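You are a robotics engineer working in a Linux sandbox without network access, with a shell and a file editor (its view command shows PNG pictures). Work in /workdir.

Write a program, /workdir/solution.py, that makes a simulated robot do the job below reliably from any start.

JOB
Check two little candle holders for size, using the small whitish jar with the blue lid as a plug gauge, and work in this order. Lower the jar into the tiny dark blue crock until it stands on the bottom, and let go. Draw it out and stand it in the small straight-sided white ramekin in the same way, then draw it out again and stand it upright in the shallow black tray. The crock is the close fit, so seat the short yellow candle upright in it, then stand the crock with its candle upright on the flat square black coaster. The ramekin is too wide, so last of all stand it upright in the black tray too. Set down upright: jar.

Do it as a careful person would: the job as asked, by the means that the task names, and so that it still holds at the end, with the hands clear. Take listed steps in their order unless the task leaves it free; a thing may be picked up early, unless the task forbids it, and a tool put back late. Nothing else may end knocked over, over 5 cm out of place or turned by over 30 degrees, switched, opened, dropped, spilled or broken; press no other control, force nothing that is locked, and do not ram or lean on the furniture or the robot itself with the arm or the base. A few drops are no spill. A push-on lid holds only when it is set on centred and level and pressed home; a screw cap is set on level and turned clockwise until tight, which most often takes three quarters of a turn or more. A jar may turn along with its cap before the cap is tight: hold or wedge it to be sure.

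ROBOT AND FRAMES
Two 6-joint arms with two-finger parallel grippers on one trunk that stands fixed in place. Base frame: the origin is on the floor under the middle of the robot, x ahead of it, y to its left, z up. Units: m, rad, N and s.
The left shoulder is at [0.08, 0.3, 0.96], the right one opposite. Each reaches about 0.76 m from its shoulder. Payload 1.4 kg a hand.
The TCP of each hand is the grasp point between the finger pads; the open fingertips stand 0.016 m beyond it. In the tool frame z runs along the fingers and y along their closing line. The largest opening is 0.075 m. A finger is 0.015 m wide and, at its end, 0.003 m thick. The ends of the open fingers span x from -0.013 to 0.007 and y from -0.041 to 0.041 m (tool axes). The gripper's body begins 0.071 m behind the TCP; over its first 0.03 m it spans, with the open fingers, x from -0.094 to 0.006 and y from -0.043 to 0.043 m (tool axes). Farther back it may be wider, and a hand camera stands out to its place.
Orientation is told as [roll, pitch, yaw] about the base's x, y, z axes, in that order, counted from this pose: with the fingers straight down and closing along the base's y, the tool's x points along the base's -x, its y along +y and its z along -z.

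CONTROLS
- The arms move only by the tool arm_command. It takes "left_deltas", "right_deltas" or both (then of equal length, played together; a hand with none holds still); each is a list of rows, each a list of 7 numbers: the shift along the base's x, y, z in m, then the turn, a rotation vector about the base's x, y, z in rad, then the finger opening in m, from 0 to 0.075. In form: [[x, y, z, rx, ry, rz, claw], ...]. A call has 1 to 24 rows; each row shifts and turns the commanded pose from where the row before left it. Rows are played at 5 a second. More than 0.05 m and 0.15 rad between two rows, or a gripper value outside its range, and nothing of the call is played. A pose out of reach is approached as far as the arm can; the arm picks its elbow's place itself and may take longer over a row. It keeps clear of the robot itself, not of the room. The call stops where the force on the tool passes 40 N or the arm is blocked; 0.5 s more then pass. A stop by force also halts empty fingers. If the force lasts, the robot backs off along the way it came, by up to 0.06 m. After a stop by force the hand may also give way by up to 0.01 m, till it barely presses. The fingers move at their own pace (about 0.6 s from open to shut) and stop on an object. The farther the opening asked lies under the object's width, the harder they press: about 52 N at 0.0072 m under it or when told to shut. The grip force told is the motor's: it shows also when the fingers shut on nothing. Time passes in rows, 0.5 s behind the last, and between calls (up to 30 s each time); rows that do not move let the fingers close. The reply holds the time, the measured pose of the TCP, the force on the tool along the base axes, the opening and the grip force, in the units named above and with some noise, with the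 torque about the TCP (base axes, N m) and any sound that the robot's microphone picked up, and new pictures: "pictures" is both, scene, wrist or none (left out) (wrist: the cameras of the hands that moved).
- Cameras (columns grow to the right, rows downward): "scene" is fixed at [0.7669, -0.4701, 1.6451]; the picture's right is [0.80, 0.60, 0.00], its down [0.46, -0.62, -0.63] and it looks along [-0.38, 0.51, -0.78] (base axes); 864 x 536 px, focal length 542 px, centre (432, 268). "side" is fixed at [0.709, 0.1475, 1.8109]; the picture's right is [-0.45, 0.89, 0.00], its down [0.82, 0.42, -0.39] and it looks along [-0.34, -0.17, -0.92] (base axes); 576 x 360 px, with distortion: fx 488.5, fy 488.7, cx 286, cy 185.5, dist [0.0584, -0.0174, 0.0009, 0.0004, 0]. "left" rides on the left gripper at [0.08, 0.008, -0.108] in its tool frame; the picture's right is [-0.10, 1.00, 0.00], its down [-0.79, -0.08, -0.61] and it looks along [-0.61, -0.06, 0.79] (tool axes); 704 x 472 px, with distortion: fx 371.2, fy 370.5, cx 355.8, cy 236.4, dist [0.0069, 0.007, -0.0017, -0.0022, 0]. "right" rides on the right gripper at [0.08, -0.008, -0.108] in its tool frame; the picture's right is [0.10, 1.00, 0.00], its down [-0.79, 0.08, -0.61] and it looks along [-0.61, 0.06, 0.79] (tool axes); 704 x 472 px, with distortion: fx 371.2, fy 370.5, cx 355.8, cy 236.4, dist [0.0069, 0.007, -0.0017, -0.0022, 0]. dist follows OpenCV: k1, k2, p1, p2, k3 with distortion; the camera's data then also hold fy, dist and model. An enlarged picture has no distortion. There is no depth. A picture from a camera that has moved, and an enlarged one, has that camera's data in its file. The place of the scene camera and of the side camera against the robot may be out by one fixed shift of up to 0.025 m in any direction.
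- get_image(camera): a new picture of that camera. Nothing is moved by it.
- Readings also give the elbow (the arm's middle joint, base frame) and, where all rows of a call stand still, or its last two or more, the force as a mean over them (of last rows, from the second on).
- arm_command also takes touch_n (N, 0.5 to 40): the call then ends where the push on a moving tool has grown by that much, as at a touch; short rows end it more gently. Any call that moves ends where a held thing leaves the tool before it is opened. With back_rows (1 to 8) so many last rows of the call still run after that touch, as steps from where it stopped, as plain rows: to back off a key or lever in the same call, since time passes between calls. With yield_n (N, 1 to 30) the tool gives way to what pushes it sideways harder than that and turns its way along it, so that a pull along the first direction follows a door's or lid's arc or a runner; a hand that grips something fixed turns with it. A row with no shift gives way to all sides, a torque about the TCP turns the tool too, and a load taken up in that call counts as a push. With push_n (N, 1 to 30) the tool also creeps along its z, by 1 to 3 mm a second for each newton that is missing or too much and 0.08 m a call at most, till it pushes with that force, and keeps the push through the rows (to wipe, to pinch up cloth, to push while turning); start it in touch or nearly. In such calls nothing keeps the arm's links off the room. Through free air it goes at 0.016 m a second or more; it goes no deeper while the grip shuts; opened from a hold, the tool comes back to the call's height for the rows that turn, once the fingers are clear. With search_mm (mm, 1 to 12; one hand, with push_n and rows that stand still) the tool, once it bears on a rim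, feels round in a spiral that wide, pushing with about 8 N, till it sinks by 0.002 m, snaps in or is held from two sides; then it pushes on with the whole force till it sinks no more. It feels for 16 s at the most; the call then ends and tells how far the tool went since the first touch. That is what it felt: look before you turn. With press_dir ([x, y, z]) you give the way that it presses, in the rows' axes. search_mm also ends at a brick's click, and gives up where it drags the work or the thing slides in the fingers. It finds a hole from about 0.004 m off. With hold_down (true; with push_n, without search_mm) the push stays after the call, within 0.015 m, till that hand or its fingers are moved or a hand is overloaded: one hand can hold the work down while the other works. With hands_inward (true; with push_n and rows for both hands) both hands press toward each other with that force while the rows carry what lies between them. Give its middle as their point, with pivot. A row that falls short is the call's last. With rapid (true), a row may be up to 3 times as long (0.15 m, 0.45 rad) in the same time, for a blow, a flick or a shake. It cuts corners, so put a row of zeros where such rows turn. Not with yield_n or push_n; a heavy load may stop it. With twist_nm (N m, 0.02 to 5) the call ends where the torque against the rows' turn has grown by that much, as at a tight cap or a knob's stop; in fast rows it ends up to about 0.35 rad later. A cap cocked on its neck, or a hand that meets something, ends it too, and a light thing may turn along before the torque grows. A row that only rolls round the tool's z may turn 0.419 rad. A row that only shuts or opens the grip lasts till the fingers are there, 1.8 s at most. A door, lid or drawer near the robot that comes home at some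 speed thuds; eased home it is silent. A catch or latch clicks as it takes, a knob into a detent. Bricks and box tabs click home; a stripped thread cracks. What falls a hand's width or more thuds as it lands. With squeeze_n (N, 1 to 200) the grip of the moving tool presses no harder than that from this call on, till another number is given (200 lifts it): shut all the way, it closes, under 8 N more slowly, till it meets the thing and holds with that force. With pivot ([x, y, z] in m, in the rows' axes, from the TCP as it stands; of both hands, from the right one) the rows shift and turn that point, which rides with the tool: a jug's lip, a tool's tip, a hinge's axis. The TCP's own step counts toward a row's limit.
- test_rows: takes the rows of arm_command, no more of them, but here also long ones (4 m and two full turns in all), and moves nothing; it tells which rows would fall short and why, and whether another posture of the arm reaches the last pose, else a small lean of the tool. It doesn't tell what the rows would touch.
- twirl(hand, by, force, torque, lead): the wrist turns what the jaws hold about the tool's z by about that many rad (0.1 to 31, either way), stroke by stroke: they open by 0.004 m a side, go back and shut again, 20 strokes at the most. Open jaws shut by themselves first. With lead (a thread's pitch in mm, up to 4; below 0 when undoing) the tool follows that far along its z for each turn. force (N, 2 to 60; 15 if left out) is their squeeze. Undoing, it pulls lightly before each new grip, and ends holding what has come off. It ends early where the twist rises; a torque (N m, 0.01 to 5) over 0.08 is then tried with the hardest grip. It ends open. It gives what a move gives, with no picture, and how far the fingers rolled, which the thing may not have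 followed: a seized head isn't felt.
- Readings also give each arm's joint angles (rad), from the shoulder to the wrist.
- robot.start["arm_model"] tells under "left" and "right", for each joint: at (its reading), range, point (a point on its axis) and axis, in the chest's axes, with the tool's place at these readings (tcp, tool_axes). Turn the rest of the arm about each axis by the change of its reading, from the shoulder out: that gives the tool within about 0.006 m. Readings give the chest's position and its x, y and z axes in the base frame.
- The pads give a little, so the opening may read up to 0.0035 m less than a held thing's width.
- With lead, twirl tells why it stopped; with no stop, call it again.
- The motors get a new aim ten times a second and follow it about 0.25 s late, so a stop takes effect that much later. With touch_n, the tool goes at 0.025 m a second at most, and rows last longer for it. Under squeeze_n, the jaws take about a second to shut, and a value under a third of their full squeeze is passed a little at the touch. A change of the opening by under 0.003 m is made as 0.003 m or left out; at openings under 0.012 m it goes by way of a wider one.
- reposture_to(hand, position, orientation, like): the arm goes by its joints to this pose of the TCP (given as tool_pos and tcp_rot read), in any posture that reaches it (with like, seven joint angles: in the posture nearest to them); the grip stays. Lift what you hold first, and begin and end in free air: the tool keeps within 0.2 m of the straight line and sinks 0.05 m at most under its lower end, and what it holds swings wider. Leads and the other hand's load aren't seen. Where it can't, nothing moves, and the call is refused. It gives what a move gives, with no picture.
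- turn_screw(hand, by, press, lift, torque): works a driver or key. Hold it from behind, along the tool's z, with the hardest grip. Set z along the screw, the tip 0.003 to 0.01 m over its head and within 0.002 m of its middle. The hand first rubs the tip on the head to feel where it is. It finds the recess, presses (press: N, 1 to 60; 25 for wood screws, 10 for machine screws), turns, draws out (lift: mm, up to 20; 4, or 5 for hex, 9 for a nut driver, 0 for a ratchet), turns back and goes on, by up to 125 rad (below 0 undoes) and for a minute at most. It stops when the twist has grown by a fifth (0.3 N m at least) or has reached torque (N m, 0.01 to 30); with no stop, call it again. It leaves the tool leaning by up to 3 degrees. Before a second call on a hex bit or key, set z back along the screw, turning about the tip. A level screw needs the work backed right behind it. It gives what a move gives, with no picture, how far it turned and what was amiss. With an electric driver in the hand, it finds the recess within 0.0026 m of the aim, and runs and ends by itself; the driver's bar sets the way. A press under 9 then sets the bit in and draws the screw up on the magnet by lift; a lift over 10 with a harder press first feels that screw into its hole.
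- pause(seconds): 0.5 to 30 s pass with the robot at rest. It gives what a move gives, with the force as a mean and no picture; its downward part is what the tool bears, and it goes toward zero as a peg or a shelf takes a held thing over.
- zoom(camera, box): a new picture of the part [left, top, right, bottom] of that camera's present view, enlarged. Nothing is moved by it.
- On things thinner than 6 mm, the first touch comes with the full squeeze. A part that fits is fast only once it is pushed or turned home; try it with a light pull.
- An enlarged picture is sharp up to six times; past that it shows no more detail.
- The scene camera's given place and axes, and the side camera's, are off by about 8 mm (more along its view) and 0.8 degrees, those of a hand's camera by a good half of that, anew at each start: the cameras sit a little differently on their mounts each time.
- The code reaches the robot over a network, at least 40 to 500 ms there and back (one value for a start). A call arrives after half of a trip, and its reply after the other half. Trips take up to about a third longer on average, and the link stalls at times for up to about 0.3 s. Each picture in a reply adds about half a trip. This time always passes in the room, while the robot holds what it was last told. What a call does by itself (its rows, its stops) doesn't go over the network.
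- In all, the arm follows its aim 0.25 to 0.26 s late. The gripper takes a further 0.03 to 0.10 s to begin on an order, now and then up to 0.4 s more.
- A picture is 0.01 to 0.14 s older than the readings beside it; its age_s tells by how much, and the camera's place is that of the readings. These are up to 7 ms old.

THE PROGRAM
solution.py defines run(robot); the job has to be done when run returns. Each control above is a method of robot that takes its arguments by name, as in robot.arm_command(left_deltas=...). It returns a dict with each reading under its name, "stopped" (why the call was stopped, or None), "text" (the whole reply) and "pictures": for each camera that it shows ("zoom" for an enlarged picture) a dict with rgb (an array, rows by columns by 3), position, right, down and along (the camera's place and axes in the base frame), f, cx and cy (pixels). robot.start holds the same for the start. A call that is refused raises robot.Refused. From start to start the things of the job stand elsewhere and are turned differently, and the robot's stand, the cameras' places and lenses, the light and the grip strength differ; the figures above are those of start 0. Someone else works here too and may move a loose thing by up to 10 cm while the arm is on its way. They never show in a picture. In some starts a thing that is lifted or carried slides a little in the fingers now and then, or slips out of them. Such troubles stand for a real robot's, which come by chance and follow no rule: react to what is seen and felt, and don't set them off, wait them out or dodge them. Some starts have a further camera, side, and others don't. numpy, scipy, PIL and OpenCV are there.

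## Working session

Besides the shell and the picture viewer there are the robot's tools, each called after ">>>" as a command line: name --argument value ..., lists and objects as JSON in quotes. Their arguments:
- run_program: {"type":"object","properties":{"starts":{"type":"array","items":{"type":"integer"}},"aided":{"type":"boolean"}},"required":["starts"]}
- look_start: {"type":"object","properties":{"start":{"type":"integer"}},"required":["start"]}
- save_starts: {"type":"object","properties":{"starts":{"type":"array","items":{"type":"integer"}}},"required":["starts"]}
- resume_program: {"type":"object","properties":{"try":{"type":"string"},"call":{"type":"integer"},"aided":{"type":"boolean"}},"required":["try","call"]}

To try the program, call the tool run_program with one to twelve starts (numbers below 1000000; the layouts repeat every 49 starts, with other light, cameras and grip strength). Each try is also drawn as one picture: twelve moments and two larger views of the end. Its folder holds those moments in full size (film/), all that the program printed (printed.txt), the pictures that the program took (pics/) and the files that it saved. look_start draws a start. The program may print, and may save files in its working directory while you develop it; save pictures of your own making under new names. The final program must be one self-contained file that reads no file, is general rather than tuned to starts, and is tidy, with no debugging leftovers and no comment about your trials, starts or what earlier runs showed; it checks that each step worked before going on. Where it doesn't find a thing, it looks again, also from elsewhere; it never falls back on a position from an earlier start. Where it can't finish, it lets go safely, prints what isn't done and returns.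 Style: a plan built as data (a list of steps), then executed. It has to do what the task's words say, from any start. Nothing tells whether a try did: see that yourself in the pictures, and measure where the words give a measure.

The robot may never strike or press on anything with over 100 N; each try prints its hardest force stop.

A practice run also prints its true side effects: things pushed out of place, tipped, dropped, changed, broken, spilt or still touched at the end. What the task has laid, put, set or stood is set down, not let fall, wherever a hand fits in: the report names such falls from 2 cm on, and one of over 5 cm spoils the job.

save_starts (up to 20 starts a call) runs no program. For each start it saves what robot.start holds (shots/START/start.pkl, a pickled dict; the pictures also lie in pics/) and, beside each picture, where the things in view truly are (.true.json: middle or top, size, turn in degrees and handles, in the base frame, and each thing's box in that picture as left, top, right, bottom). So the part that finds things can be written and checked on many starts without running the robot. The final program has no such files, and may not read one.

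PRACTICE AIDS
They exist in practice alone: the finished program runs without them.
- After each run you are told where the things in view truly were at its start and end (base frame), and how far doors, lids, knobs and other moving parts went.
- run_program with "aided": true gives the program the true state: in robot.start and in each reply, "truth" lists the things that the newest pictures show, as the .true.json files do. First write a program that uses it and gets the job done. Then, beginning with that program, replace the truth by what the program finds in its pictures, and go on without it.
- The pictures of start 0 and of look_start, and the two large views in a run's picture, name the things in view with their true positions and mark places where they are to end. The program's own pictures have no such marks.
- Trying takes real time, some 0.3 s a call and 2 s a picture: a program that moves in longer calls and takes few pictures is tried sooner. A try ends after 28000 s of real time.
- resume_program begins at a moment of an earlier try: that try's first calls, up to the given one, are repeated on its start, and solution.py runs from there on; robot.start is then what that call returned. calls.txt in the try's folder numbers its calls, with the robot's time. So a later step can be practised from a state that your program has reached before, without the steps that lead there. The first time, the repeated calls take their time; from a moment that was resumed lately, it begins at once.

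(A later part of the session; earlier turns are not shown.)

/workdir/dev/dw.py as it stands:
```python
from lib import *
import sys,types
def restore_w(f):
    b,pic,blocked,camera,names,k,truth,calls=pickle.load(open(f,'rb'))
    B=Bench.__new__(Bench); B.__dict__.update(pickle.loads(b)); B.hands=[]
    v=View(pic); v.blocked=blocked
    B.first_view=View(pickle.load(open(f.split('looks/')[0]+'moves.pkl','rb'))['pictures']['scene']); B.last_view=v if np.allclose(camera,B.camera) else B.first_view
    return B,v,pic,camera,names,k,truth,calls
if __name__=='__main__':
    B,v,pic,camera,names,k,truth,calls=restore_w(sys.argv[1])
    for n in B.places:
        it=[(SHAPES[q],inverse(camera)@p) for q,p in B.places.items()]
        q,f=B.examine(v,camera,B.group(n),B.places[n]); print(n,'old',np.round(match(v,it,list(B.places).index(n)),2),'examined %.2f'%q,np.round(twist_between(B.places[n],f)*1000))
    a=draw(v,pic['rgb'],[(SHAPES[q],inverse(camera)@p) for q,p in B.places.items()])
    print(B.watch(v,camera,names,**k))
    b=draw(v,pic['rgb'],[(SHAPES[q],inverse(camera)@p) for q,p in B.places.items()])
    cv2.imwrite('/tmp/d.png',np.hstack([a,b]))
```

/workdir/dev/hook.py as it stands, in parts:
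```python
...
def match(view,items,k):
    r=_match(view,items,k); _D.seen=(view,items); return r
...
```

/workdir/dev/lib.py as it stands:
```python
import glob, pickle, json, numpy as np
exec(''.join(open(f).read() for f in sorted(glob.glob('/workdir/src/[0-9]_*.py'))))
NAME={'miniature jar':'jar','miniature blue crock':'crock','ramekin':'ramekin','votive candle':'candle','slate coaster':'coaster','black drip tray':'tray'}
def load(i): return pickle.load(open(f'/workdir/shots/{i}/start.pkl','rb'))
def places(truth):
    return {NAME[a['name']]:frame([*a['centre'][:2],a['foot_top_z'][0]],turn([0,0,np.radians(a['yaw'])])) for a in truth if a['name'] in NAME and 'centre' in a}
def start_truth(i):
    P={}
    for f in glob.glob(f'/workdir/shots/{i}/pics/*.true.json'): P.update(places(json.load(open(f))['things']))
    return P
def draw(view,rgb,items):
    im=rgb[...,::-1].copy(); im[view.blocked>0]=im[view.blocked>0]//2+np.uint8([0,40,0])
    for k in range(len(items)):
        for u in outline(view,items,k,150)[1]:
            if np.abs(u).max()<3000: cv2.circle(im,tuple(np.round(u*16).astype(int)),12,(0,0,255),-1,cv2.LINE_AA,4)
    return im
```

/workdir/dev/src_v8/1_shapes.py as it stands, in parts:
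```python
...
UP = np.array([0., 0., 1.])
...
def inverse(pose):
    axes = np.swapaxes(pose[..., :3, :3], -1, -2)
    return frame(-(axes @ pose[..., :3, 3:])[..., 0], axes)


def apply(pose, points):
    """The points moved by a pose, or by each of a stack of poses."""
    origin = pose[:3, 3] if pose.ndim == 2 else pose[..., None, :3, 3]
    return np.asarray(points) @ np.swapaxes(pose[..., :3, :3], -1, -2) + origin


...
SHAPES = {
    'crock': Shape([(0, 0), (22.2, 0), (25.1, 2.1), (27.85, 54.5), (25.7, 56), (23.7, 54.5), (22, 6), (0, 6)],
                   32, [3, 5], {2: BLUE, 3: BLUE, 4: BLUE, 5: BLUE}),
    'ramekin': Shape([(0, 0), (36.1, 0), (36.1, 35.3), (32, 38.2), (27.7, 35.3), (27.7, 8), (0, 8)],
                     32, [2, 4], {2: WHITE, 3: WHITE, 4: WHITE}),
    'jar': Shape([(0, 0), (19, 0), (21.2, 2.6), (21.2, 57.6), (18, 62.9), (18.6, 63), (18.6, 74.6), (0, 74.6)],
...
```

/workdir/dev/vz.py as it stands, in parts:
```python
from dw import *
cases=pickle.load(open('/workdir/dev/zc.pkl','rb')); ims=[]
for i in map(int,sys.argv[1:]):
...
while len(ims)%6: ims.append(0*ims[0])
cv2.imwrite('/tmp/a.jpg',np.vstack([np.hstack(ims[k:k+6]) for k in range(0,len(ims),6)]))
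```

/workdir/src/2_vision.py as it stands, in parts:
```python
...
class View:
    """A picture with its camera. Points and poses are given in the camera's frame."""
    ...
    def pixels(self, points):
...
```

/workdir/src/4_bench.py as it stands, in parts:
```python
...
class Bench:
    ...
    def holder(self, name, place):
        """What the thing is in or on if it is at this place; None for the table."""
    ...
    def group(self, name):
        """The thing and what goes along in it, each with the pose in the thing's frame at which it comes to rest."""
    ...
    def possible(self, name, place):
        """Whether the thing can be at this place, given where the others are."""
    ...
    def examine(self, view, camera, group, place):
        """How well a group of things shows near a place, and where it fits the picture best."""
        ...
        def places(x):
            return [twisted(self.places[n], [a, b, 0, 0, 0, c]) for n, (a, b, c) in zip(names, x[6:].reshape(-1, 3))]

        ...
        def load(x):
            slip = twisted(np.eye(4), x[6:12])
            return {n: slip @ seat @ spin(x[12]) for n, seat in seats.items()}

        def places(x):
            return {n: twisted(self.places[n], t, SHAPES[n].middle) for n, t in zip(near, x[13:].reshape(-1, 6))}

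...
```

>>> run_program --starts '[75,76,78,79,80,81,82,83,84,85,86,87]' --aided true

```text
start 75: the program ran to its end; ended at 444 s after 302 calls; force stops 0; side effects: none; picture: runs/035_start75/film.png
truly, at the start (base frame, m): miniature jar middle [0.533, 0.136, 0.917], turned -10.0 degrees; blue pot top [0.663, -0.072, 0.886], turned -113.0 degrees; ramekin top [0.631, 0.079, 0.888], turned 170.0 degrees; black drip tray middle [0.578, 0.249, 0.892], turned -2.0 degrees; votive candle middle [0.535, -0.004, 0.905], turned -90.0 degrees; miniature blue crock middle [0.663, -0.072, 0.908], turned -113.0 degrees; slate coaster middle [0.533, -0.099, 0.884], turned 171.0 degrees; ramekin middle [0.631, 0.079, 0.897], turned 170.0 degrees; canning table middle drawer middle [0.656, 0.45, 0.743], slid to 0.0 (shut 0.0, open 0.36); canning table right drawer middle [0.656, -0.143, 0.743], slid to 0.0 (shut 0.0, open 0.36); juice glass middle [0.81, -0.25, 0.925], turned -90.0 degrees; half-frozen pork cube middle [0.787, 0.503, 0.898], turned 150.0 degrees; half-frozen pork cube middle [0.81, 0.464, 0.898], turned -90.0 degrees
truly, at the end (base frame, m): miniature jar middle [0.653, 0.258, 0.921], turned -11.0 degrees; blue pot top [0.533, -0.099, 0.894], turned -112.0 degrees; ramekin top [0.539, 0.25, 0.892], turned -169.0 degrees; black drip tray middle [0.578, 0.249, 0.892], turned -2.0 degrees; votive candle middle [0.532, -0.099, 0.919], turned -88.0 degrees; miniature blue crock middle [0.533, -0.099, 0.916], turned -112.0 degrees; slate coaster middle [0.533, -0.099, 0.884], turned 171.0 degrees; ramekin middle [0.539, 0.25, 0.901], turned -169.0 degrees
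truly, parts that move: canning table middle drawer slides from 0 (shut) to 360 (open) mm: 0 at the start, 0 to 0 on the way, 0 at the end; canning table right drawer slides from 0 (shut) to 360 (open) mm: 0 at the start, 0 to 0 on the way, 0 at the end; citrus press lever turns from 0 (shut) to 85 (open) degrees: 0 at the start, 0 to 0 on the way, 0 at the end

start 76: the program ran to its end; ended at 618 s after 325 calls; force stops 0; side effects: none; picture: runs/035_start76/film.png
truly, at the start (base frame, m): miniature jar middle [0.531, 0.102, 0.917], turned 150.0 degrees; blue pot top [0.598, -0.001, 0.886], turned -134.0 degrees; ramekin top [0.653, 0.098, 0.888], turned -13.0 degrees; black drip tray middle [0.6, 0.346, 0.892], turned 20.0 degrees; votive candle middle [0.478, -0.043, 0.905], turned -11.0 degrees; miniature blue crock middle [0.598, -0.001, 0.908], turned -134.0 degrees; slate coaster middle [0.66, -0.156, 0.884], turned 180.0 degrees; ramekin middle [0.653, 0.098, 0.897], turned -13.0 degrees; canning table middle drawer middle [0.656, 0.45, 0.743], slid to 0.0 (shut 0.0, open 0.36); canning table right drawer middle [0.656, -0.143, 0.743], slid to 0.0 (shut 0.0, open 0.36); juice glass middle [0.81, -0.25, 0.925], turned -90.0 degrees; half-frozen pork cube middle [0.787, 0.503, 0.898], turned 150.0 degrees; half-frozen pork cube middle [0.81, 0.464, 0.898], turned -90.0 degrees
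truly, at the end (base frame, m): miniature jar middle [0.672, 0.369, 0.921], turned -179.0 degrees; blue pot top [0.667, -0.158, 0.894], turned -156.0 degrees; ramekin top [0.564, 0.329, 0.892], turned 7.0 degrees; black drip tray middle [0.6, 0.346, 0.892], turned 20.0 degrees; votive candle middle [0.667, -0.156, 0.919], turned -31.0 degrees; miniature blue crock middle [0.667, -0.158, 0.916], turned -156.0 degrees; slate coaster middle [0.66, -0.156, 0.884], turned 180.0 degrees; ramekin middle [0.564, 0.329, 0.901], turned 7.0 degrees
truly, parts that move: canning table middle drawer slides from 0 (shut) to 360 (open) mm: 0 at the start, 0 to 0 on the way, 0 at the end; canning table right drawer slides from 0 (shut) to 360 (open) mm: 0 at the start, 0 to 0 on the way, 0 at the end
Setback: the candle is not where it should be.

start 78: the program ran to its end; ended at 545 s after 325 calls; force stops 0; side effects: none; picture: runs/035_start78/film.png
truly, at the start (base frame, m): miniature jar middle [0.576, 0.178, 0.917], turned -64.0 degrees; blue pot top [0.655, 0.039, 0.886], turned -52.0 degrees; ramekin top [0.671, 0.174, 0.888], turned -50.0 degrees; black drip tray middle [0.573, 0.453, 0.892], turned 69.0 degrees; votive candle middle [0.499, -0.118, 0.905], turned 176.0 degrees; miniature blue crock middle [0.655, 0.039, 0.908], turned -52.0 degrees; slate coaster middle [0.631, -0.141, 0.884], turned 129.0 degrees; ramekin middle [0.671, 0.174, 0.897], turned -50.0 degrees; canning table middle drawer middle [0.656, 0.5, 0.743], slid to 0.0 (shut 0.0, open 0.36); canning table right drawer middle [0.656, -0.093, 0.743], slid to 0.0 (shut 0.0, open 0.36); juice glass middle [0.81, -0.2, 0.925], turned -90.0 degrees
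truly, at the end (base frame, m): miniature jar middle [0.613, 0.514, 0.921], turned -35.0 degrees; blue pot top [0.637, -0.139, 0.894], turned -61.0 degrees; ramekin top [0.571, 0.409, 0.892], turned -39.0 degrees; black drip tray middle [0.573, 0.453, 0.892], turned 69.0 degrees; votive candle middle [0.638, -0.139, 0.919], turned -173.0 degrees; miniature blue crock middle [0.637, -0.139, 0.916], turned -61.0 degrees; slate coaster middle [0.631, -0.141, 0.884], turned 129.0 degrees; ramekin middle [0.571, 0.409, 0.901], turned -39.0 degrees
truly, parts that move: canning table middle drawer slides from 0 (shut) to 360 (open) mm: 0 at the start, 0 to 0 on the way, 0 at the end; canning table right drawer slides from 0 (shut) to 360 (open) mm: 0 at the start, 0 to 0 on the way, 0 at the end; citrus press lever turns from 0 (shut) to 85 (open) degrees: 0 at the start, 0 to 0 on the way, 0 at the end; tortilla press lever turns from 0 (shut) to 100 (open) degrees: -0 at the start, -0 to -0 on the way, -0 at the end
Setback: the ramekin has been moved.

start 79: the program ran to its end; ended at 455 s after 264 calls; force stops 0; side effects: none; picture: runs/035_start79/film.png
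truly, at the start (base frame, m): miniature jar middle [0.444, -0.08, 0.917], turned -29.0 degrees; blue pot top [0.605, -0.096, 0.886], turned 51.0 degrees; ramekin top [0.528, 0.08, 0.888], turned 34.0 degrees; black drip tray middle [0.496, 0.325, 0.892], turned -60.0 degrees; votive candle middle [0.455, -0.205, 0.905], turned 18.0 degrees; miniature blue crock middle [0.605, -0.096, 0.908], turned 51.0 degrees; slate coaster middle [0.66, -0.301, 0.884], turned 0.0 degrees; ramekin middle [0.528, 0.08, 0.897], turned 34.0 degrees; canning table right drawer middle [0.606, -0.193, 0.743], slid to 0.0 (shut 0.0, open 0.36); canning table middle drawer middle [0.606, 0.4, 0.743], slid to 0.0 (shut 0.0, open 0.36)
truly, at the end (base frame, m): miniature jar middle [0.532, 0.285, 0.921], turned 0.0 degrees; blue pot top [0.666, -0.302, 0.894], turned 28.0 degrees; ramekin top [0.464, 0.358, 0.892], turned 63.0 degrees; black drip tray middle [0.496, 0.325, 0.892], turned -60.0 degrees; votive candle middle [0.666, -0.303, 0.919], turned 11.0 degrees; miniature blue crock middle [0.666, -0.302, 0.916], turned 28.0 degrees; slate coaster middle [0.66, -0.301, 0.884], turned 0.0 degrees; ramekin middle [0.464, 0.358, 0.901], turned 63.0 degrees
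truly, parts that move: canning table right drawer slides from 0 (shut) to 360 (open) mm: 0 at the start, 0 to 0 on the way, 0 at the end; canning table middle drawer slides from 0 (shut) to 360 (open) mm: 0 at the start, 0 to 0 on the way, 0 at the end; citrus press lever turns from 0 (shut) to 85 (open) degrees: 0 at the start, 0 to 0 on the way, 0 at the end

start 80: the program ran to its end; ended at 368 s after 272 calls; force stops 0; side effects: none; picture: runs/035_start80/film.png
truly, at the start (base frame, m): miniature jar middle [0.45, 0.026, 0.917], turned -50.0 degrees; blue pot top [0.6, 0.087, 0.886], turned 150.0 degrees; ramekin top [0.652, 0.245, 0.888], turned 153.0 degrees; black drip tray middle [0.459, 0.331, 0.892], turned 83.0 degrees; votive candle middle [0.422, -0.139, 0.905], turned 109.0 degrees; miniature blue crock middle [0.6, 0.087, 0.908], turned 150.0 degrees; slate coaster middle [0.658, -0.095, 0.884], turned -38.0 degrees; ramekin middle [0.652, 0.245, 0.897], turned 153.0 degrees; canning table right drawer middle [0.606, -0.143, 0.743], slid to 0.0 (shut 0.0, open 0.36); canning table middle drawer middle [0.606, 0.45, 0.743], slid to 0.0 (shut 0.0, open 0.36)
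truly, at the end (base frame, m): miniature jar middle [0.471, 0.378, 0.921], turned -11.0 degrees; blue pot top [0.661, -0.095, 0.894], turned 131.0 degrees; ramekin top [0.45, 0.288, 0.892], turned 159.0 degrees; black drip tray middle [0.459, 0.331, 0.892], turned 83.0 degrees; votive candle middle [0.662, -0.096, 0.919], turned 115.0 degrees; miniature blue crock middle [0.661, -0.095, 0.916], turned 131.0 degrees; slate coaster middle [0.658, -0.095, 0.884], turned -38.0 degrees; ramekin middle [0.45, 0.288, 0.901], turned 159.0 degrees
truly, parts that move: canning table right drawer slides from 0 (shut) to 360 (open) mm: 0 at the start, 0 to 0 on the way, 0 at the end; canning table middle drawer slides from 0 (shut) to 360 (open) mm: 0 at the start, 0 to 0 on the way, 0 at the end; tortilla press lever turns from 0 (shut) to 100 (open) degrees: -0 at the start, -0 to -0 on the way, -0 at the end; citrus press lever turns from 0 (shut) to 85 (open) degrees: 0 at the start, 0 to 0 on the way, 0 at the end

start 81: the program ran to its end; ended at 440 s after 266 calls; force stops 0; side effects: none; picture: runs/035_start81/film.png
truly, at the start (base frame, m): miniature jar middle [0.36, 0.5, 0.917], turned 27.0 degrees; blue pot top [0.531, 0.363, 0.886], turned 54.0 degrees; ramekin top [0.455, 0.456, 0.888], turned -131.0 degrees; black drip tray middle [0.18, 0.598, 0.892], turned 135.0 degrees; votive candle middle [0.478, 0.214, 0.905], turned -140.0 degrees; miniature blue crock middle [0.531, 0.363, 0.908], turned 54.0 degrees; slate coaster middle [0.596, 0.18, 0.884], turned 10.0 degrees; ramekin middle [0.455, 0.456, 0.897], turned -131.0 degrees; canning table middle drawer middle [0.181, 0.746, 0.743], slid to 0.0 (shut 0.0, open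 0.36); half-frozen pork cube middle [0.28, 0.865, 0.898], turned -45.0 degrees; half-frozen pork cube middle [0.237, 0.877, 0.898], turned -165.0 degrees; pork dish middle [0.262, 0.884, 0.895], turned -45.0 degrees; masa dough ball middle [0.563, 0.586, 0.902]; dough plate middle [0.562, 0.583, 0.892], turned -45.0 degrees; half-frozen pork cube middle [0.268, 0.909, 0.898], turned 75.0 degrees
truly, at the end (base frame, m): miniature jar middle [0.241, 0.57, 0.921], turned 58.0 degrees; blue pot top [0.599, 0.18, 0.894], turned 35.0 degrees; ramekin top [0.159, 0.648, 0.892], turned -67.0 degrees; black drip tray middle [0.18, 0.598, 0.892], turned 135.0 degrees; votive candle middle [0.6, 0.179, 0.919], turned -139.0 degrees; miniature blue crock middle [0.599, 0.18, 0.916], turned 35.0 degrees; slate coaster middle [0.596, 0.18, 0.884], turned 10.0 degrees; ramekin middle [0.159, 0.648, 0.901], turned -67.0 degrees; masa dough ball middle [0.563, 0.586, 0.902]; dough plate middle [0.562, 0.583, 0.892], turned -45.0 degrees; canning table middle drawer middle [0.181, 0.746, 0.743], slid to 0.0 (shut 0.0, open 0.36)
truly, parts that move: canning table middle drawer slides from 0 (shut) to 360 (open) mm: 0 at the start, 0 to 0 on the way, 0 at the end; canning table right drawer slides from 0 (shut) to 360 (open) mm: 0 at the start, 0 to 0 on the way, 0 at the end; citrus press lever turns from 0 (shut) to 85 (open) degrees: 0 at the start, 0 to 0 on the way, 0 at the end
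Setback: the jar has been moved.
Setback: the ramekin has slipped out of the fingers.

start 82: the program ran to its end; ended at 446 s after 294 calls; force stops 0; side effects: none; picture: runs/035_start82/film.png
truly, at the start (base frame, m): miniature jar middle [0.398, 0.179, 0.917], turned 64.0 degrees; blue pot top [0.627, -0.074, 0.886], turned -30.0 degrees; ramekin top [0.531, 0.086, 0.888], turned 83.0 degrees; black drip tray middle [0.463, 0.396, 0.892], turned 0.0 degrees; votive candle middle [0.478, -0.035, 0.905], turned 23.0 degrees; miniature blue crock middle [0.627, -0.074, 0.908], turned -30.0 degrees; slate coaster middle [0.588, -0.211, 0.884], turned -82.0 degrees; ramekin middle [0.531, 0.086, 0.897], turned 83.0 degrees; canning table middle drawer middle [0.556, 0.45, 0.743], slid to 0.0 (shut 0.0, open 0.36); canning table right drawer middle [0.556, -0.143, 0.743], slid to 0.0 (shut 0.0, open 0.36); juice glass middle [0.71, -0.25, 0.925], turned -90.0 degrees; half-frozen pork cube middle [0.687, 0.503, 0.898], turned 150.0 degrees; half-frozen pork cube middle [0.71, 0.464, 0.898], turned -90.0 degrees; pork dish middle [0.71, 0.49, 0.895], turned -90.0 degrees
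truly, at the end (base frame, m): miniature jar middle [0.533, 0.386, 0.921], turned 84.0 degrees; blue pot top [0.596, -0.21, 0.894], turned -43.0 degrees; ramekin top [0.419, 0.397, 0.892], turned 123.0 degrees; black drip tray middle [0.463, 0.396, 0.892], turned 0.0 degrees; votive candle middle [0.597, -0.211, 0.919], turned 2.0 degrees; miniature blue crock middle [0.596, -0.21, 0.916], turned -43.0 degrees; slate coaster middle [0.588, -0.211, 0.884], turned -82.0 degrees; ramekin middle [0.419, 0.397, 0.901], turned 123.0 degrees
truly, parts that move: canning table middle drawer slides from 0 (shut) to 360 (open) mm: 0 at the start, 0 to 0 on the way, 0 at the end; canning table right drawer slides from 0 (shut) to 360 (open) mm: 0 at the start, 0 to 0 on the way, 0 at the end; citrus press lever turns from 0 (shut) to 85 (open) degrees: 0 at the start, 0 to 0 on the way, 0 at the end
Setback: the ramekin has been moved.

start 83: the program ran to its end; ended at 479 s after 316 calls; force stops 0; side effects: none; picture: runs/035_start83/film.png
truly, at the start (base frame, m): miniature jar middle [0.628, -0.035, 0.917], turned 176.0 degrees; blue pot top [0.743, -0.069, 0.886], turned 71.0 degrees; ramekin top [0.634, 0.078, 0.888], turned 39.0 degrees; black drip tray middle [0.583, 0.35, 0.892], turned 176.0 degrees; votive candle middle [0.501, 0.008, 0.905], turned -42.0 degrees; miniature blue crock middle [0.743, -0.069, 0.908], turned 71.0 degrees; slate coaster middle [0.576, -0.187, 0.884], turned 145.0 degrees; ramekin middle [0.634, 0.078, 0.897], turned 39.0 degrees; canning table middle drawer middle [0.656, 0.45, 0.743], slid to 0.0 (shut 0.0, open 0.36); canning table right drawer middle [0.656, -0.143, 0.743], slid to 0.0 (shut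 0.0, open 0.36); juice glass middle [0.81, -0.25, 0.925], turned -90.0 degrees
truly, at the end (base frame, m): miniature jar middle [0.632, 0.36, 0.921], turned -145.0 degrees; blue pot top [0.579, -0.187, 0.894], turned 70.0 degrees; ramekin top [0.543, 0.357, 0.892], turned 71.0 degrees; black drip tray middle [0.583, 0.35, 0.892], turned 176.0 degrees; votive candle middle [0.581, -0.187, 0.919], turned -63.0 degrees; miniature blue crock middle [0.579, -0.187, 0.916], turned 70.0 degrees; slate coaster middle [0.576, -0.187, 0.884], turned 145.0 degrees; ramekin middle [0.543, 0.357, 0.901], turned 71.0 degrees
truly, parts that move: canning table middle drawer slides from 0 (shut) to 360 (open) mm: 0 at the start, 0 to 0 on the way, 0 at the end; canning table right drawer slides from 0 (shut) to 360 (open) mm: 0 at the start, 0 to 0 on the way, 0 at the end; citrus press lever turns from 0 (shut) to 85 (open) degrees: 0 at the start, 0 to 0 on the way, 0 at the end

start 84: the program ran to its end; ended at 358 s after 259 calls; force stops 0; side effects: none; picture: runs/035_start84/film.png
truly, at the start (base frame, m): miniature jar middle [0.498, 0.051, 0.917], turned 23.0 degrees; blue pot top [0.623, 0.065, 0.886], turned -125.0 degrees; ramekin top [0.665, 0.157, 0.888], turned 170.0 degrees; black drip tray middle [0.602, 0.353, 0.892], turned 25.0 degrees; votive candle middle [0.493, -0.128, 0.905], turned 28.0 degrees; miniature blue crock middle [0.623, 0.065, 0.908], turned -125.0 degrees; slate coaster middle [0.532, -0.234, 0.884], turned -89.0 degrees; ramekin middle [0.665, 0.157, 0.897], turned 170.0 degrees; canning table middle drawer middle [0.656, 0.45, 0.743], slid to 0.0 (shut 0.0, open 0.36); canning table right drawer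 middle [0.656, -0.143, 0.743], slid to 0.0 (shut 0.0, open 0.36); juice glass middle [0.81, -0.25, 0.925], turned -90.0 degrees; half-frozen pork cube middle [0.81, 0.464, 0.898], turned -90.0 degrees
truly, at the end (base frame, m): miniature jar middle [0.666, 0.394, 0.921], turned 62.0 degrees; blue pot top [0.537, -0.232, 0.894], turned -144.0 degrees; ramekin top [0.567, 0.332, 0.892], turned 177.0 degrees; black drip tray middle [0.602, 0.353, 0.892], turned 25.0 degrees; votive candle middle [0.539, -0.232, 0.919], turned 39.0 degrees; miniature blue crock middle [0.537, -0.232, 0.916], turned -144.0 degrees; slate coaster middle [0.532, -0.234, 0.884], turned -89.0 degrees; ramekin middle [0.567, 0.332, 0.901], turned 177.0 degrees
truly, parts that move: canning table middle drawer slides from 0 (shut) to 360 (open) mm: 0 at the start, 0 to 0 on the way, 0 at the end; canning table right drawer slides from 0 (shut) to 360 (open) mm: 0 at the start, 0 to 0 on the way, 0 at the end; tortilla press lever turns from 0 (shut) to 100 (open) degrees: -0 at the start, -0 to -0 on the way, -0 at the end

start 85: the program ran to its end; ended at 467 s after 271 calls; force stops 0; side effects: none; picture: runs/035_start85/film.png
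truly, at the start (base frame, m): miniature jar middle [0.461, -0.001, 0.917], turned 175.0 degrees; blue pot top [0.591, -0.073, 0.886], turned -84.0 degrees; ramekin top [0.619, 0.107, 0.888], turned 172.0 degrees; black drip tray middle [0.519, 0.366, 0.892], turned -111.0 degrees; votive candle middle [0.456, -0.132, 0.905], turned 46.0 degrees; miniature blue crock middle [0.591, -0.073, 0.908], turned -84.0 degrees; slate coaster middle [0.611, -0.277, 0.884], turned -159.0 degrees; ramekin middle [0.619, 0.107, 0.897], turned 172.0 degrees; canning table middle drawer middle [0.606, 0.45, 0.743], slid to 0.0 (shut 0.0, open 0.36); canning table right drawer middle [0.606, -0.143, 0.743], slid to 0.0 (shut 0.0, open 0.36)
truly, at the end (base frame, m): miniature jar middle [0.559, 0.407, 0.921], turned -138.0 degrees; blue pot top [0.617, -0.278, 0.894], turned -103.0 degrees; ramekin top [0.523, 0.321, 0.892], turned -168.0 degrees; black drip tray middle [0.519, 0.366, 0.892], turned -111.0 degrees; votive candle middle [0.618, -0.277, 0.919], turned 26.0 degrees; miniature blue crock middle [0.617, -0.278, 0.916], turned -103.0 degrees; slate coaster middle [0.611, -0.277, 0.884], turned -159.0 degrees; ramekin middle [0.523, 0.321, 0.901], turned -168.0 degrees
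truly, parts that move: canning table middle drawer slides from 0 (shut) to 360 (open) mm: 0 at the start, 0 to 0 on the way, 0 at the end; canning table right drawer slides from 0 (shut) to 360 (open) mm: 0 at the start, 0 to 0 on the way, 0 at the end; citrus press lever turns from 0 (shut) to 85 (open) degrees: 0 at the start, 0 to 0 on the way, 0 at the end; tortilla press lever turns from 0 (shut) to 100 (open) degrees: -0 at the start, -0 to -0 on the way, -0 at the end
Setback: the jar has been moved.

start 86: the program ran to its end; ended at 382 s after 286 calls; force stops 0; side effects: none; picture: runs/035_start86/film.png
truly, at the start (base frame, m): miniature jar middle [0.455, -0.014, 0.917], turned 68.0 degrees; blue pot top [0.583, -0.031, 0.886], turned 99.0 degrees; ramekin top [0.545, 0.115, 0.888], turned 79.0 degrees; black drip tray middle [0.474, 0.277, 0.892], turned 18.0 degrees; votive candle middle [0.37, -0.103, 0.905], turned 129.0 degrees; miniature blue crock middle [0.583, -0.031, 0.908], turned 99.0 degrees; slate coaster middle [0.562, -0.227, 0.884], turned 79.0 degrees; ramekin middle [0.545, 0.115, 0.897], turned 79.0 degrees; canning table middle drawer middle [0.556, 0.45, 0.743], slid to 0.0 (shut 0.0, open 0.36); canning table right drawer middle [0.556, -0.143, 0.743], slid to 0.0 (shut 0.0, open 0.36); juice glass middle [0.71, -0.25, 0.925], turned -90.0 degrees; half-frozen pork cube middle [0.687, 0.503, 0.898], turned 150.0 degrees; half-frozen pork cube middle [0.71, 0.464, 0.898], turned -90.0 degrees; pork dish middle [0.71, 0.49, 0.895], turned -90.0 degrees
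truly, at the end (base frame, m): miniature jar middle [0.549, 0.296, 0.921], turned 107.0 degrees; blue pot top [0.566, -0.228, 0.894], turned 79.0 degrees; ramekin top [0.437, 0.265, 0.892], turned 90.0 degrees; black drip tray middle [0.474, 0.277, 0.892], turned 18.0 degrees; votive candle middle [0.567, -0.229, 0.919], turned 108.0 degrees; miniature blue crock middle [0.566, -0.228, 0.916], turned 79.0 degrees; slate coaster middle [0.562, -0.227, 0.884], turned 79.0 degrees; ramekin middle [0.437, 0.265, 0.901], turned 90.0 degrees
truly, parts that move: canning table middle drawer slides from 0 (shut) to 360 (open) mm: 0 at the start, 0 to 0 on the way, 0 at the end; canning table right drawer slides from 0 (shut) to 360 (open) mm: 0 at the start, 0 to 0 on the way, 0 at the end; citrus press lever turns from 0 (shut) to 85 (open) degrees: 0 at the start, 0 to 0 on the way, 0 at the end; tortilla press lever turns from 0 (shut) to 100 (open) degrees: -0 at the start, -0 to -0 on the way, -0 at the end

start 87: the program ran to its end; ended at 464 s after 283 calls; force stops 0; side effects: none; picture: runs/035_start87/film.png
truly, at the start (base frame, m): miniature jar middle [0.544, 0.056, 0.917], turned 25.0 degrees; blue pot top [0.721, -0.145, 0.886], turned 146.0 degrees; ramekin top [0.63, 0.042, 0.888], turned -103.0 degrees; black drip tray middle [0.548, 0.202, 0.892], turned 156.0 degrees; votive candle middle [0.518, -0.144, 0.905], turned 46.0 degrees; miniature blue crock middle [0.721, -0.145, 0.908], turned 146.0 degrees; slate coaster middle [0.562, -0.249, 0.884], turned 96.0 degrees; ramekin middle [0.63, 0.042, 0.897], turned -103.0 degrees; canning table middle drawer middle [0.656, 0.4, 0.743], slid to 0.0 (shut 0.0, open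 0.36); canning table right drawer middle [0.656, -0.193, 0.743], slid to 0.0 (shut 0.0, open 0.36); juice glass middle [0.81, -0.3, 0.925], turned -90.0 degrees
truly, at the end (base frame, m): miniature jar middle [0.62, 0.185, 0.921], turned 35.0 degrees; blue pot top [0.562, -0.25, 0.894], turned 134.0 degrees; ramekin top [0.518, 0.22, 0.892], turned -93.0 degrees; black drip tray middle [0.548, 0.202, 0.892], turned 156.0 degrees; votive candle middle [0.563, -0.251, 0.919], turned 23.0 degrees; miniature blue crock middle [0.562, -0.25, 0.916], turned 134.0 degrees; slate coaster middle [0.562, -0.249, 0.884], turned 96.0 degrees; ramekin middle [0.518, 0.22, 0.901], turned -93.0 degrees
truly, parts that move: canning table middle drawer slides from 0 (shut) to 360 (open) mm: 0 at the start, 0 to 0 on the way, 0 at the end; canning table right drawer slides from 0 (shut) to 360 (open) mm: 0 at the start, 0 to 0 on the way, 0 at the end; citrus press lever turns from 0 (shut) to 85 (open) degrees: 0 at the start, 0 to 0 on the way, 0 at the end; tortilla press lever turns from 0 (shut) to 100 (open) degrees: -0 at the start, -0 to -0 on the way, -0 at the end
Setback: the crock is not where it should be.
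```

```bash
cd /workdir; for d in runs/035_*; do echo "$(basename $d) $(grep FINAL $d/dbg.txt)"; done; for s in 76 87; do grep -v '^  c' runs/035_start$s/dbg.txt | sed 's/| jump\[[^]]*\]\[[^]]*\]//' | cut -c1-190 | grep -B5 -A5 'SETBACK'; echo; done
```

```text
035_start75 FINAL jar/tra[75 12 29] t0 ram/tra[-39 -0 9] t0 can/cro[0 -1 3] t0 cro/coa[0 0 32] t0
035_start76 FINAL jar/tra[76 -3 29] t0 ram/tra[-40 -4 9] t0 can/cro[-1 -2 3] t0 cro/coa[-7 2 32] t0
035_start78 FINAL jar/tra[71 -15 29] t0 ram/tra[-42 -14 9] t0 can/cro[0 1 3] t0 cro/coa[-2 -6 32] t0
035_start79 FINAL jar/tra[53 11 29] t0 ram/tra[-45 -11 9] t0 can/cro[-0 -1 3] t0 cro/coa[6 -1 32] t0
035_start80 FINAL jar/tra[48 -6 29] t0 ram/tra[-44 4 9] t0 can/cro[-1 -0 3] t0 cro/coa[2 2 32] t0
035_start81 FINAL jar/tra[-63 -23 29] t0 ram/tra[50 -21 9] t0 can/cro[0 -1 3] t0 cro/coa[3 -1 32] t0
035_start82 FINAL jar/tra[70 -10 29] t0 ram/tra[-44 1 9] t0 can/cro[1 -0 3] t0 cro/coa[0 8 32] t0
035_start83 FINAL jar/tra[-48 -13 29] t0 ram/tra[40 -4 9] t0 can/cro[1 -2 3] t0 cro/coa[-2 -2 32] t0
035_start84 FINAL jar/tra[75 10 29] t0 ram/tra[-41 -4 9] t0 can/cro[-2 1 3] t0 cro/coa[-2 5 32] t0
035_start85 FINAL jar/tra[-53 23 29] t0 ram/tra[41 20 9] t0 can/cro[-1 1 3] t0 cro/coa[-5 3 32] t0
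035_start86 FINAL jar/tra[77 -5 29] t0 ram/tra[-39 0 9] t0 can/cro[-1 -1 3] t0 cro/coa[-0 -4 32] t0
035_start87 FINAL jar/tra[-73 -14 29] t0 ram/tra[35 -4 9] t0 can/cro[-1 -0 3] t0 cro/coa[-1 0 32] t0
W21 c279 unseen ['candle'] moved [] maperr tra[13 15] coa[14 16] jar[12 19] cro[16 15] can[16 13] ram[10 17]
W22 c281 unseen ['candle'] moved [] maperr tra[13 15] coa[14 16] jar[12 19] cro[16 15] can[16 13] ram[10 17]
W23 c285 unseen ['candle'] moved [] maperr tra[13 15] coa[14 16] jar[12 19] cro[16 15] can[16 13] ram[10 17]
W24 c287 unseen ['candle'] moved [] maperr tra[13 15] coa[14 16] jar[12 19] cro[16 15] can[16 13] ram[10 17]
W25 c289 unseen ['candle'] moved [] maperr tra[13 15] coa[14 16] jar[12 19] cro[16 15] can[16 13] ram[10 17]
SETBACK c291 the candle is not where it should be
HUNT c294 candle 0.52 [682 -189 901] [0.99 -0.17 0.03] true [667 -156 919] 0
W26 c294 unseen ['candle'] moved [] maperr tra[13 15] coa[14 16] jar[12 19] cro[16 15] can[16 13] ram[10 17] candle axis[-0.00 0.01 1.00] truetilt 0
HUNT c299 candle 0.52 [682 -189 901] [0.98 -0.17 0.04] true [667 -156 919] 0
W27 c299 unseen ['candle'] moved [] maperr tra[13 15] coa[14 16] jar[12 19] cro[16 15] can[16 13] ram[10 17] candle axis[-0.00 0.01 1.00] truetilt 0
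HUNT c303 candle 0.52 [682 -190 900] [0.99 -0.16 0.01] true [667 -156 919] 0

W4 c10 unseen [] moved [] maperr ram[-15 13] cro[-14 12] can[-16 12] jar[-15 14] tra[-16 15] coa[-16 12]
L2 c11 r jar: ram 0.90/0.7 jar 0.83/0.8 tra 0.86/0.5  0.3s 
L3 c16 r jar: ram 0.82/0.8 jar 0.70/1.0 tra 0.74/0.6  0.3s 
L4 c20 r jar: ram 0.91/0.7 jar 0.68/1.0 tra 0.93/0.5  0.3s 
W5 c30 unseen [] moved [] maperr ram[-15 13] cro[-14 12] can[-16 12] tra[-17 10] coa[-16 12]
SETBACK c31 the crock is not where it should be
L5 c31 r crock: jar 0.77/0.8 cro 0.00/0.0  slip[0.0 0.0 0.0] lean2.8 rel[-101.9 28.2 109.6] true[-102 28 108] z-0.0 lean0.0 0.6s FAIL the crock is not where it should be
HUNT c34 crock 0.88 [707 -132 908] [0.01 0.01 1.00] true [721 -145 908] 0
W6 c34 unseen [] moved ['crock[-1 0]'] maperr ram[-15 13] cro[-14 12] can[-16 12] tra[-17 10] coa[-16 12] crock axis[0.00 0.00 1.00] truetilt 0
MOVE right jar > crock [0 0 0] tilt 63 effort 0.7 
W7 c36 unseen [] moved [] maperr ram[-15 13] cro[-14 12] can[-16 12] tra[-17 10] coa[-16 12] crock axis[0.00 0.00 1.00] truetilt 0
```

```bash
cd /workdir && export OMP_NUM_THREADS=1; grep -v '^  c' runs/035_start76/dbg.txt | sed 's/| jump\[[^]]*\]\[[^]]*\]//; s/maperr.*//' | cut -c1-150 | sed -n '/^W13/,$p' | head -60; grep -v '^  c' runs/035_start87/dbg.txt | sed 's/| jump\[[^]]*\]\[[^]]*\]//; s/maperr.*//' | cut -c1-150 | sed -n '/^W7/,/^MOVE/p'
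cat > /tmp/e3.py <<'E'
import sys; sys.path.insert(0,'/workdir/dev')
from dw import *
B,v,pic,camera,names,k,truth,calls=restore_w('/workdir/runs/035_start76/looks/w026.pkl'); z=pickle.load(open('/workdir/runs/035_start76/looks/z294.pkl','rb')); zv=View(z,enlarged=True); ims=[]
for vv,rgb,sz in ((v,pic['rgb'],70),(zv,z['rgb'],280)):
    q,p=B.examine(vv,B.camera,B.group('candle'),B.places['candle']); P=dict(B.places,candle=p)
    it=[(SHAPES[n],inverse(B.camera)@x) for n,x in P.items()]; print(q,match(vv,it,list(P).index('candle')),match(vv,it,list(P).index('crock')),B.possible('candle',p),B.holder('candle',p))
    u=tuple(map(float,vv.pixels(apply(inverse(B.camera)@p,UP*.03))))
    ims+=[cv2.resize(cv2.getRectSubPix(im,(sz,sz),u),(380,380)) for im in (rgb[...,::-1].copy(),draw(vv,rgb,it))]
cv2.imwrite('/tmp/a.jpg',np.hstack(ims))
E
python /tmp/e3.py
```

```text
W13 c187 unseen ['candle'] moved [] 
L34 c188 r crock: ram 0.95/0.7 cro 0.90/1.0 tra 0.91/0.6 coa 1.00/0.3 jar 0.87/0.8 can 0.59/0.5  0.6s 
L35 c193 r crock: ram 0.98/0.3 cro 0.88/0.9 tra 0.88/0.5 coa 0.89/0.4 jar 0.93/0.8 can 0.03/0.5  0.6s 
L36 c196 r crock: ram 0.96/0.2 cro 0.85/1.0 tra 0.88/0.5 coa 0.92/0.3 jar 0.92/0.8 can 0.83/0.5  0.6s 
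W14 c205 unseen [] moved [] 
L37 c206 r coaster: cro 0.80/0.7 can 0.98/0.3 coa 0.87/0.6  slip[-0.4 0.2 0.8] lean2.3 rel[-26.0 5.4 71.2] true[-25 5 71] 1.0s 
L38 c209 r coaster: cro 0.70/0.7 can 0.76/0.4 coa 0.96/0.5  slip[-0.0 -0.2 0.1] lean0.7 rel[-9.6 -2.7 49.9] true[-11 -2 49] 1.1s 
L39 c212 r coaster: cro 0.70/0.7 can 0.96/0.3 coa 0.92/0.5  slip[-0.1 -0.1 0.1] lean0.8 rel[0.0 -0.9 44.4] true[-1 0 44] 1.1s 
L40 c220 r crock: ram 0.92/0.4 coa 0.95/0.8 cro 0.89/1.0 can 0.00/0.5  z7.5 lean0.4 0.5s 
MOVE left ramekin > tray [-45 0 0] tilt 50 effort 0.8 
W15 c225 unseen ['candle'] moved [] 
L41 c226 l ramekin: ram 0.92/1.0 tra 0.00/0.0 coa 0.95/0.5 cro 0.50/0.9 can 0.84/0.4  0.5s 
L42 c229 l ramekin: ram 0.82/1.0 coa 0.95/0.4 cro 0.76/0.6 can 0.00/0.0  0.4s 
L43 c232 l ramekin: ram 0.74/0.8 coa 0.93/0.3 cro 0.70/0.6 can 0.00/0.0  0.4s 
W16 c244 unseen ['candle'] moved [] 
L44 c245 l tray: ram 0.86/0.7 tra 0.96/0.5 jar 0.90/0.0  slip[-0.6 -0.0 -0.9] lean2.0 rel[-103.6 -23.3 70.8] true[-104 -23 71] 0.5s 
L45 c251 l tray: ram 0.78/0.7 tra 0.94/0.6 jar 0.00/0.0  slip[-0.1 -0.3 1.0] lean1.0 rel[-70.8 -11.5 49.7] true[-68 -13 48] 0.5s 
L46 c257 l tray: ram 0.78/0.7 tra 0.91/0.6 jar 0.73/0.4  slip[-0.1 0.0 -0.4] lean0.6 rel[-41.1 -15.4 22.1] true[-39 -18 21] 1.1s 
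L47 c265 l ramekin: tra 0.64/0.8 jar 0.84/0.8 ram 0.89/0.9  z4.0 lean0.3 0.4s 
W17 c267 unseen ['candle'] moved [] 
W18 c270 unseen ['candle'] moved [] 
W19 c273 unseen ['candle'] moved [] 
W20 c277 unseen ['candle'] moved [] 
W21 c279 unseen ['candle'] moved [] 
W22 c281 unseen ['candle'] moved [] 
W23 c285 unseen ['candle'] moved [] 
W24 c287 unseen ['candle'] moved [] 
W25 c289 unseen ['candle'] moved [] 
SETBACK c291 the candle is not where it should be
HUNT c294 candle 0.52 [682 -189 901] [0.99 -0.17 0.03] true [667 -156 919] 0
W26 c294 unseen ['candle'] moved [] 
HUNT c299 candle 0.52 [682 -189 901] [0.98 -0.17 0.04] true [667 -156 919] 0
W27 c299 unseen ['candle'] moved [] 
HUNT c303 candle 0.52 [682 -190 900] [0.99 -0.16 0.01] true [667 -156 919] 0
W28 c303 unseen ['candle'] moved [] 
HUNT c308 candle 0.00 true [667 -156 919] 0
W29 c308 unseen ['candle'] moved [] 
HUNT c310 candle 0.00 true [667 -156 919] 0
W30 c310 unseen ['candle'] moved [] 
HUNT c313 candle 0.05 [486 -33 901] [-0.96 0.28 -0.04] true [667 -156 919] 0
W31 c313 unseen ['candle'] moved [] 
HUNT c317 candle 0.00 true [667 -156 919] 0
W32 c317 unseen ['candle'] moved [] 
HUNT c320 candle 0.00 true [667 -156 919] 0
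W33 c320 unseen ['candle'] moved [] 
HUNT c322 candle 0.00 true [667 -156 919] 0
W34 c322 unseen ['candle'] moved [] 
FINAL jar/tra[76 -3 29] t0 ram/tra[-40 -4 9] t0 can/cro[-1 -2 3] t0 cro/coa[-7 2 32] t0
W7 c36 unseen [] moved [] 
L6 c37 r crock: jar 0.82/0.8 ram 1.00/0.4 cro 0.92/0.7  slip[0.1 0.1 0.4] lean0.9 rel[-111.2 28.7 89.1] true[-111 28 89] z0.6 lean0.2 0.3s 
L7 c40 r crock: jar 0.79/0.8 cro 0.94/0.3  slip[-0.1 -0.2 0.2] lean0.2 rel[-46.7 11.0 81.0] true[-47 11 82] z1.4 lean0.3 0.7s 
L8 c43 r crock: jar 0.82/0.8 cro 0.96/0.2  slip[0.2 -0.0 -0.5] lean0.5 rel[-0.1 1.7 71.3] true[-1 1 72] z2.2 lean0.2 0.2s 
L9 c49 r crock: jar 0.92/0.5 cro 0.95/0.5  slip[1.0 -0.3 -0.3] lean1.9 rel[-1.2 -0.5 51.1] true[0 -1 52] z2.4 lean0.3 0.3s 
L10 c61 r jar: cro 0.93/0.5 jar 0.82/0.5  z7.6 lean0.7 0.3s 
MOVE right jar > ramekin [0 0 0] tilt 65 effort 4.3 
0.5058603084513119 Match(quality=np.float64(1.0), shown=np.float64(0.4875), edges=np.float64(1.0), tint=np.float32(1.0)) Match(quality=np.float64(0.6334322346120175), shown=np.float64(1.0), edges=np.float64(0.6334322346120175), tint=np.float32(1.0)) True crock
0.43990853978497263 Match(quality=np.float64(0.7519767058652268), shown=np.float64(0.5), edges=np.float64(0.7519767058652268), tint=np.float32(1.0)) Match(quality=np.float64(0.25485470779929037), shown=np.float64(1.0), edges=np.float64(0.25485470779929037), tint=np.float32(1.0)) True crock
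```

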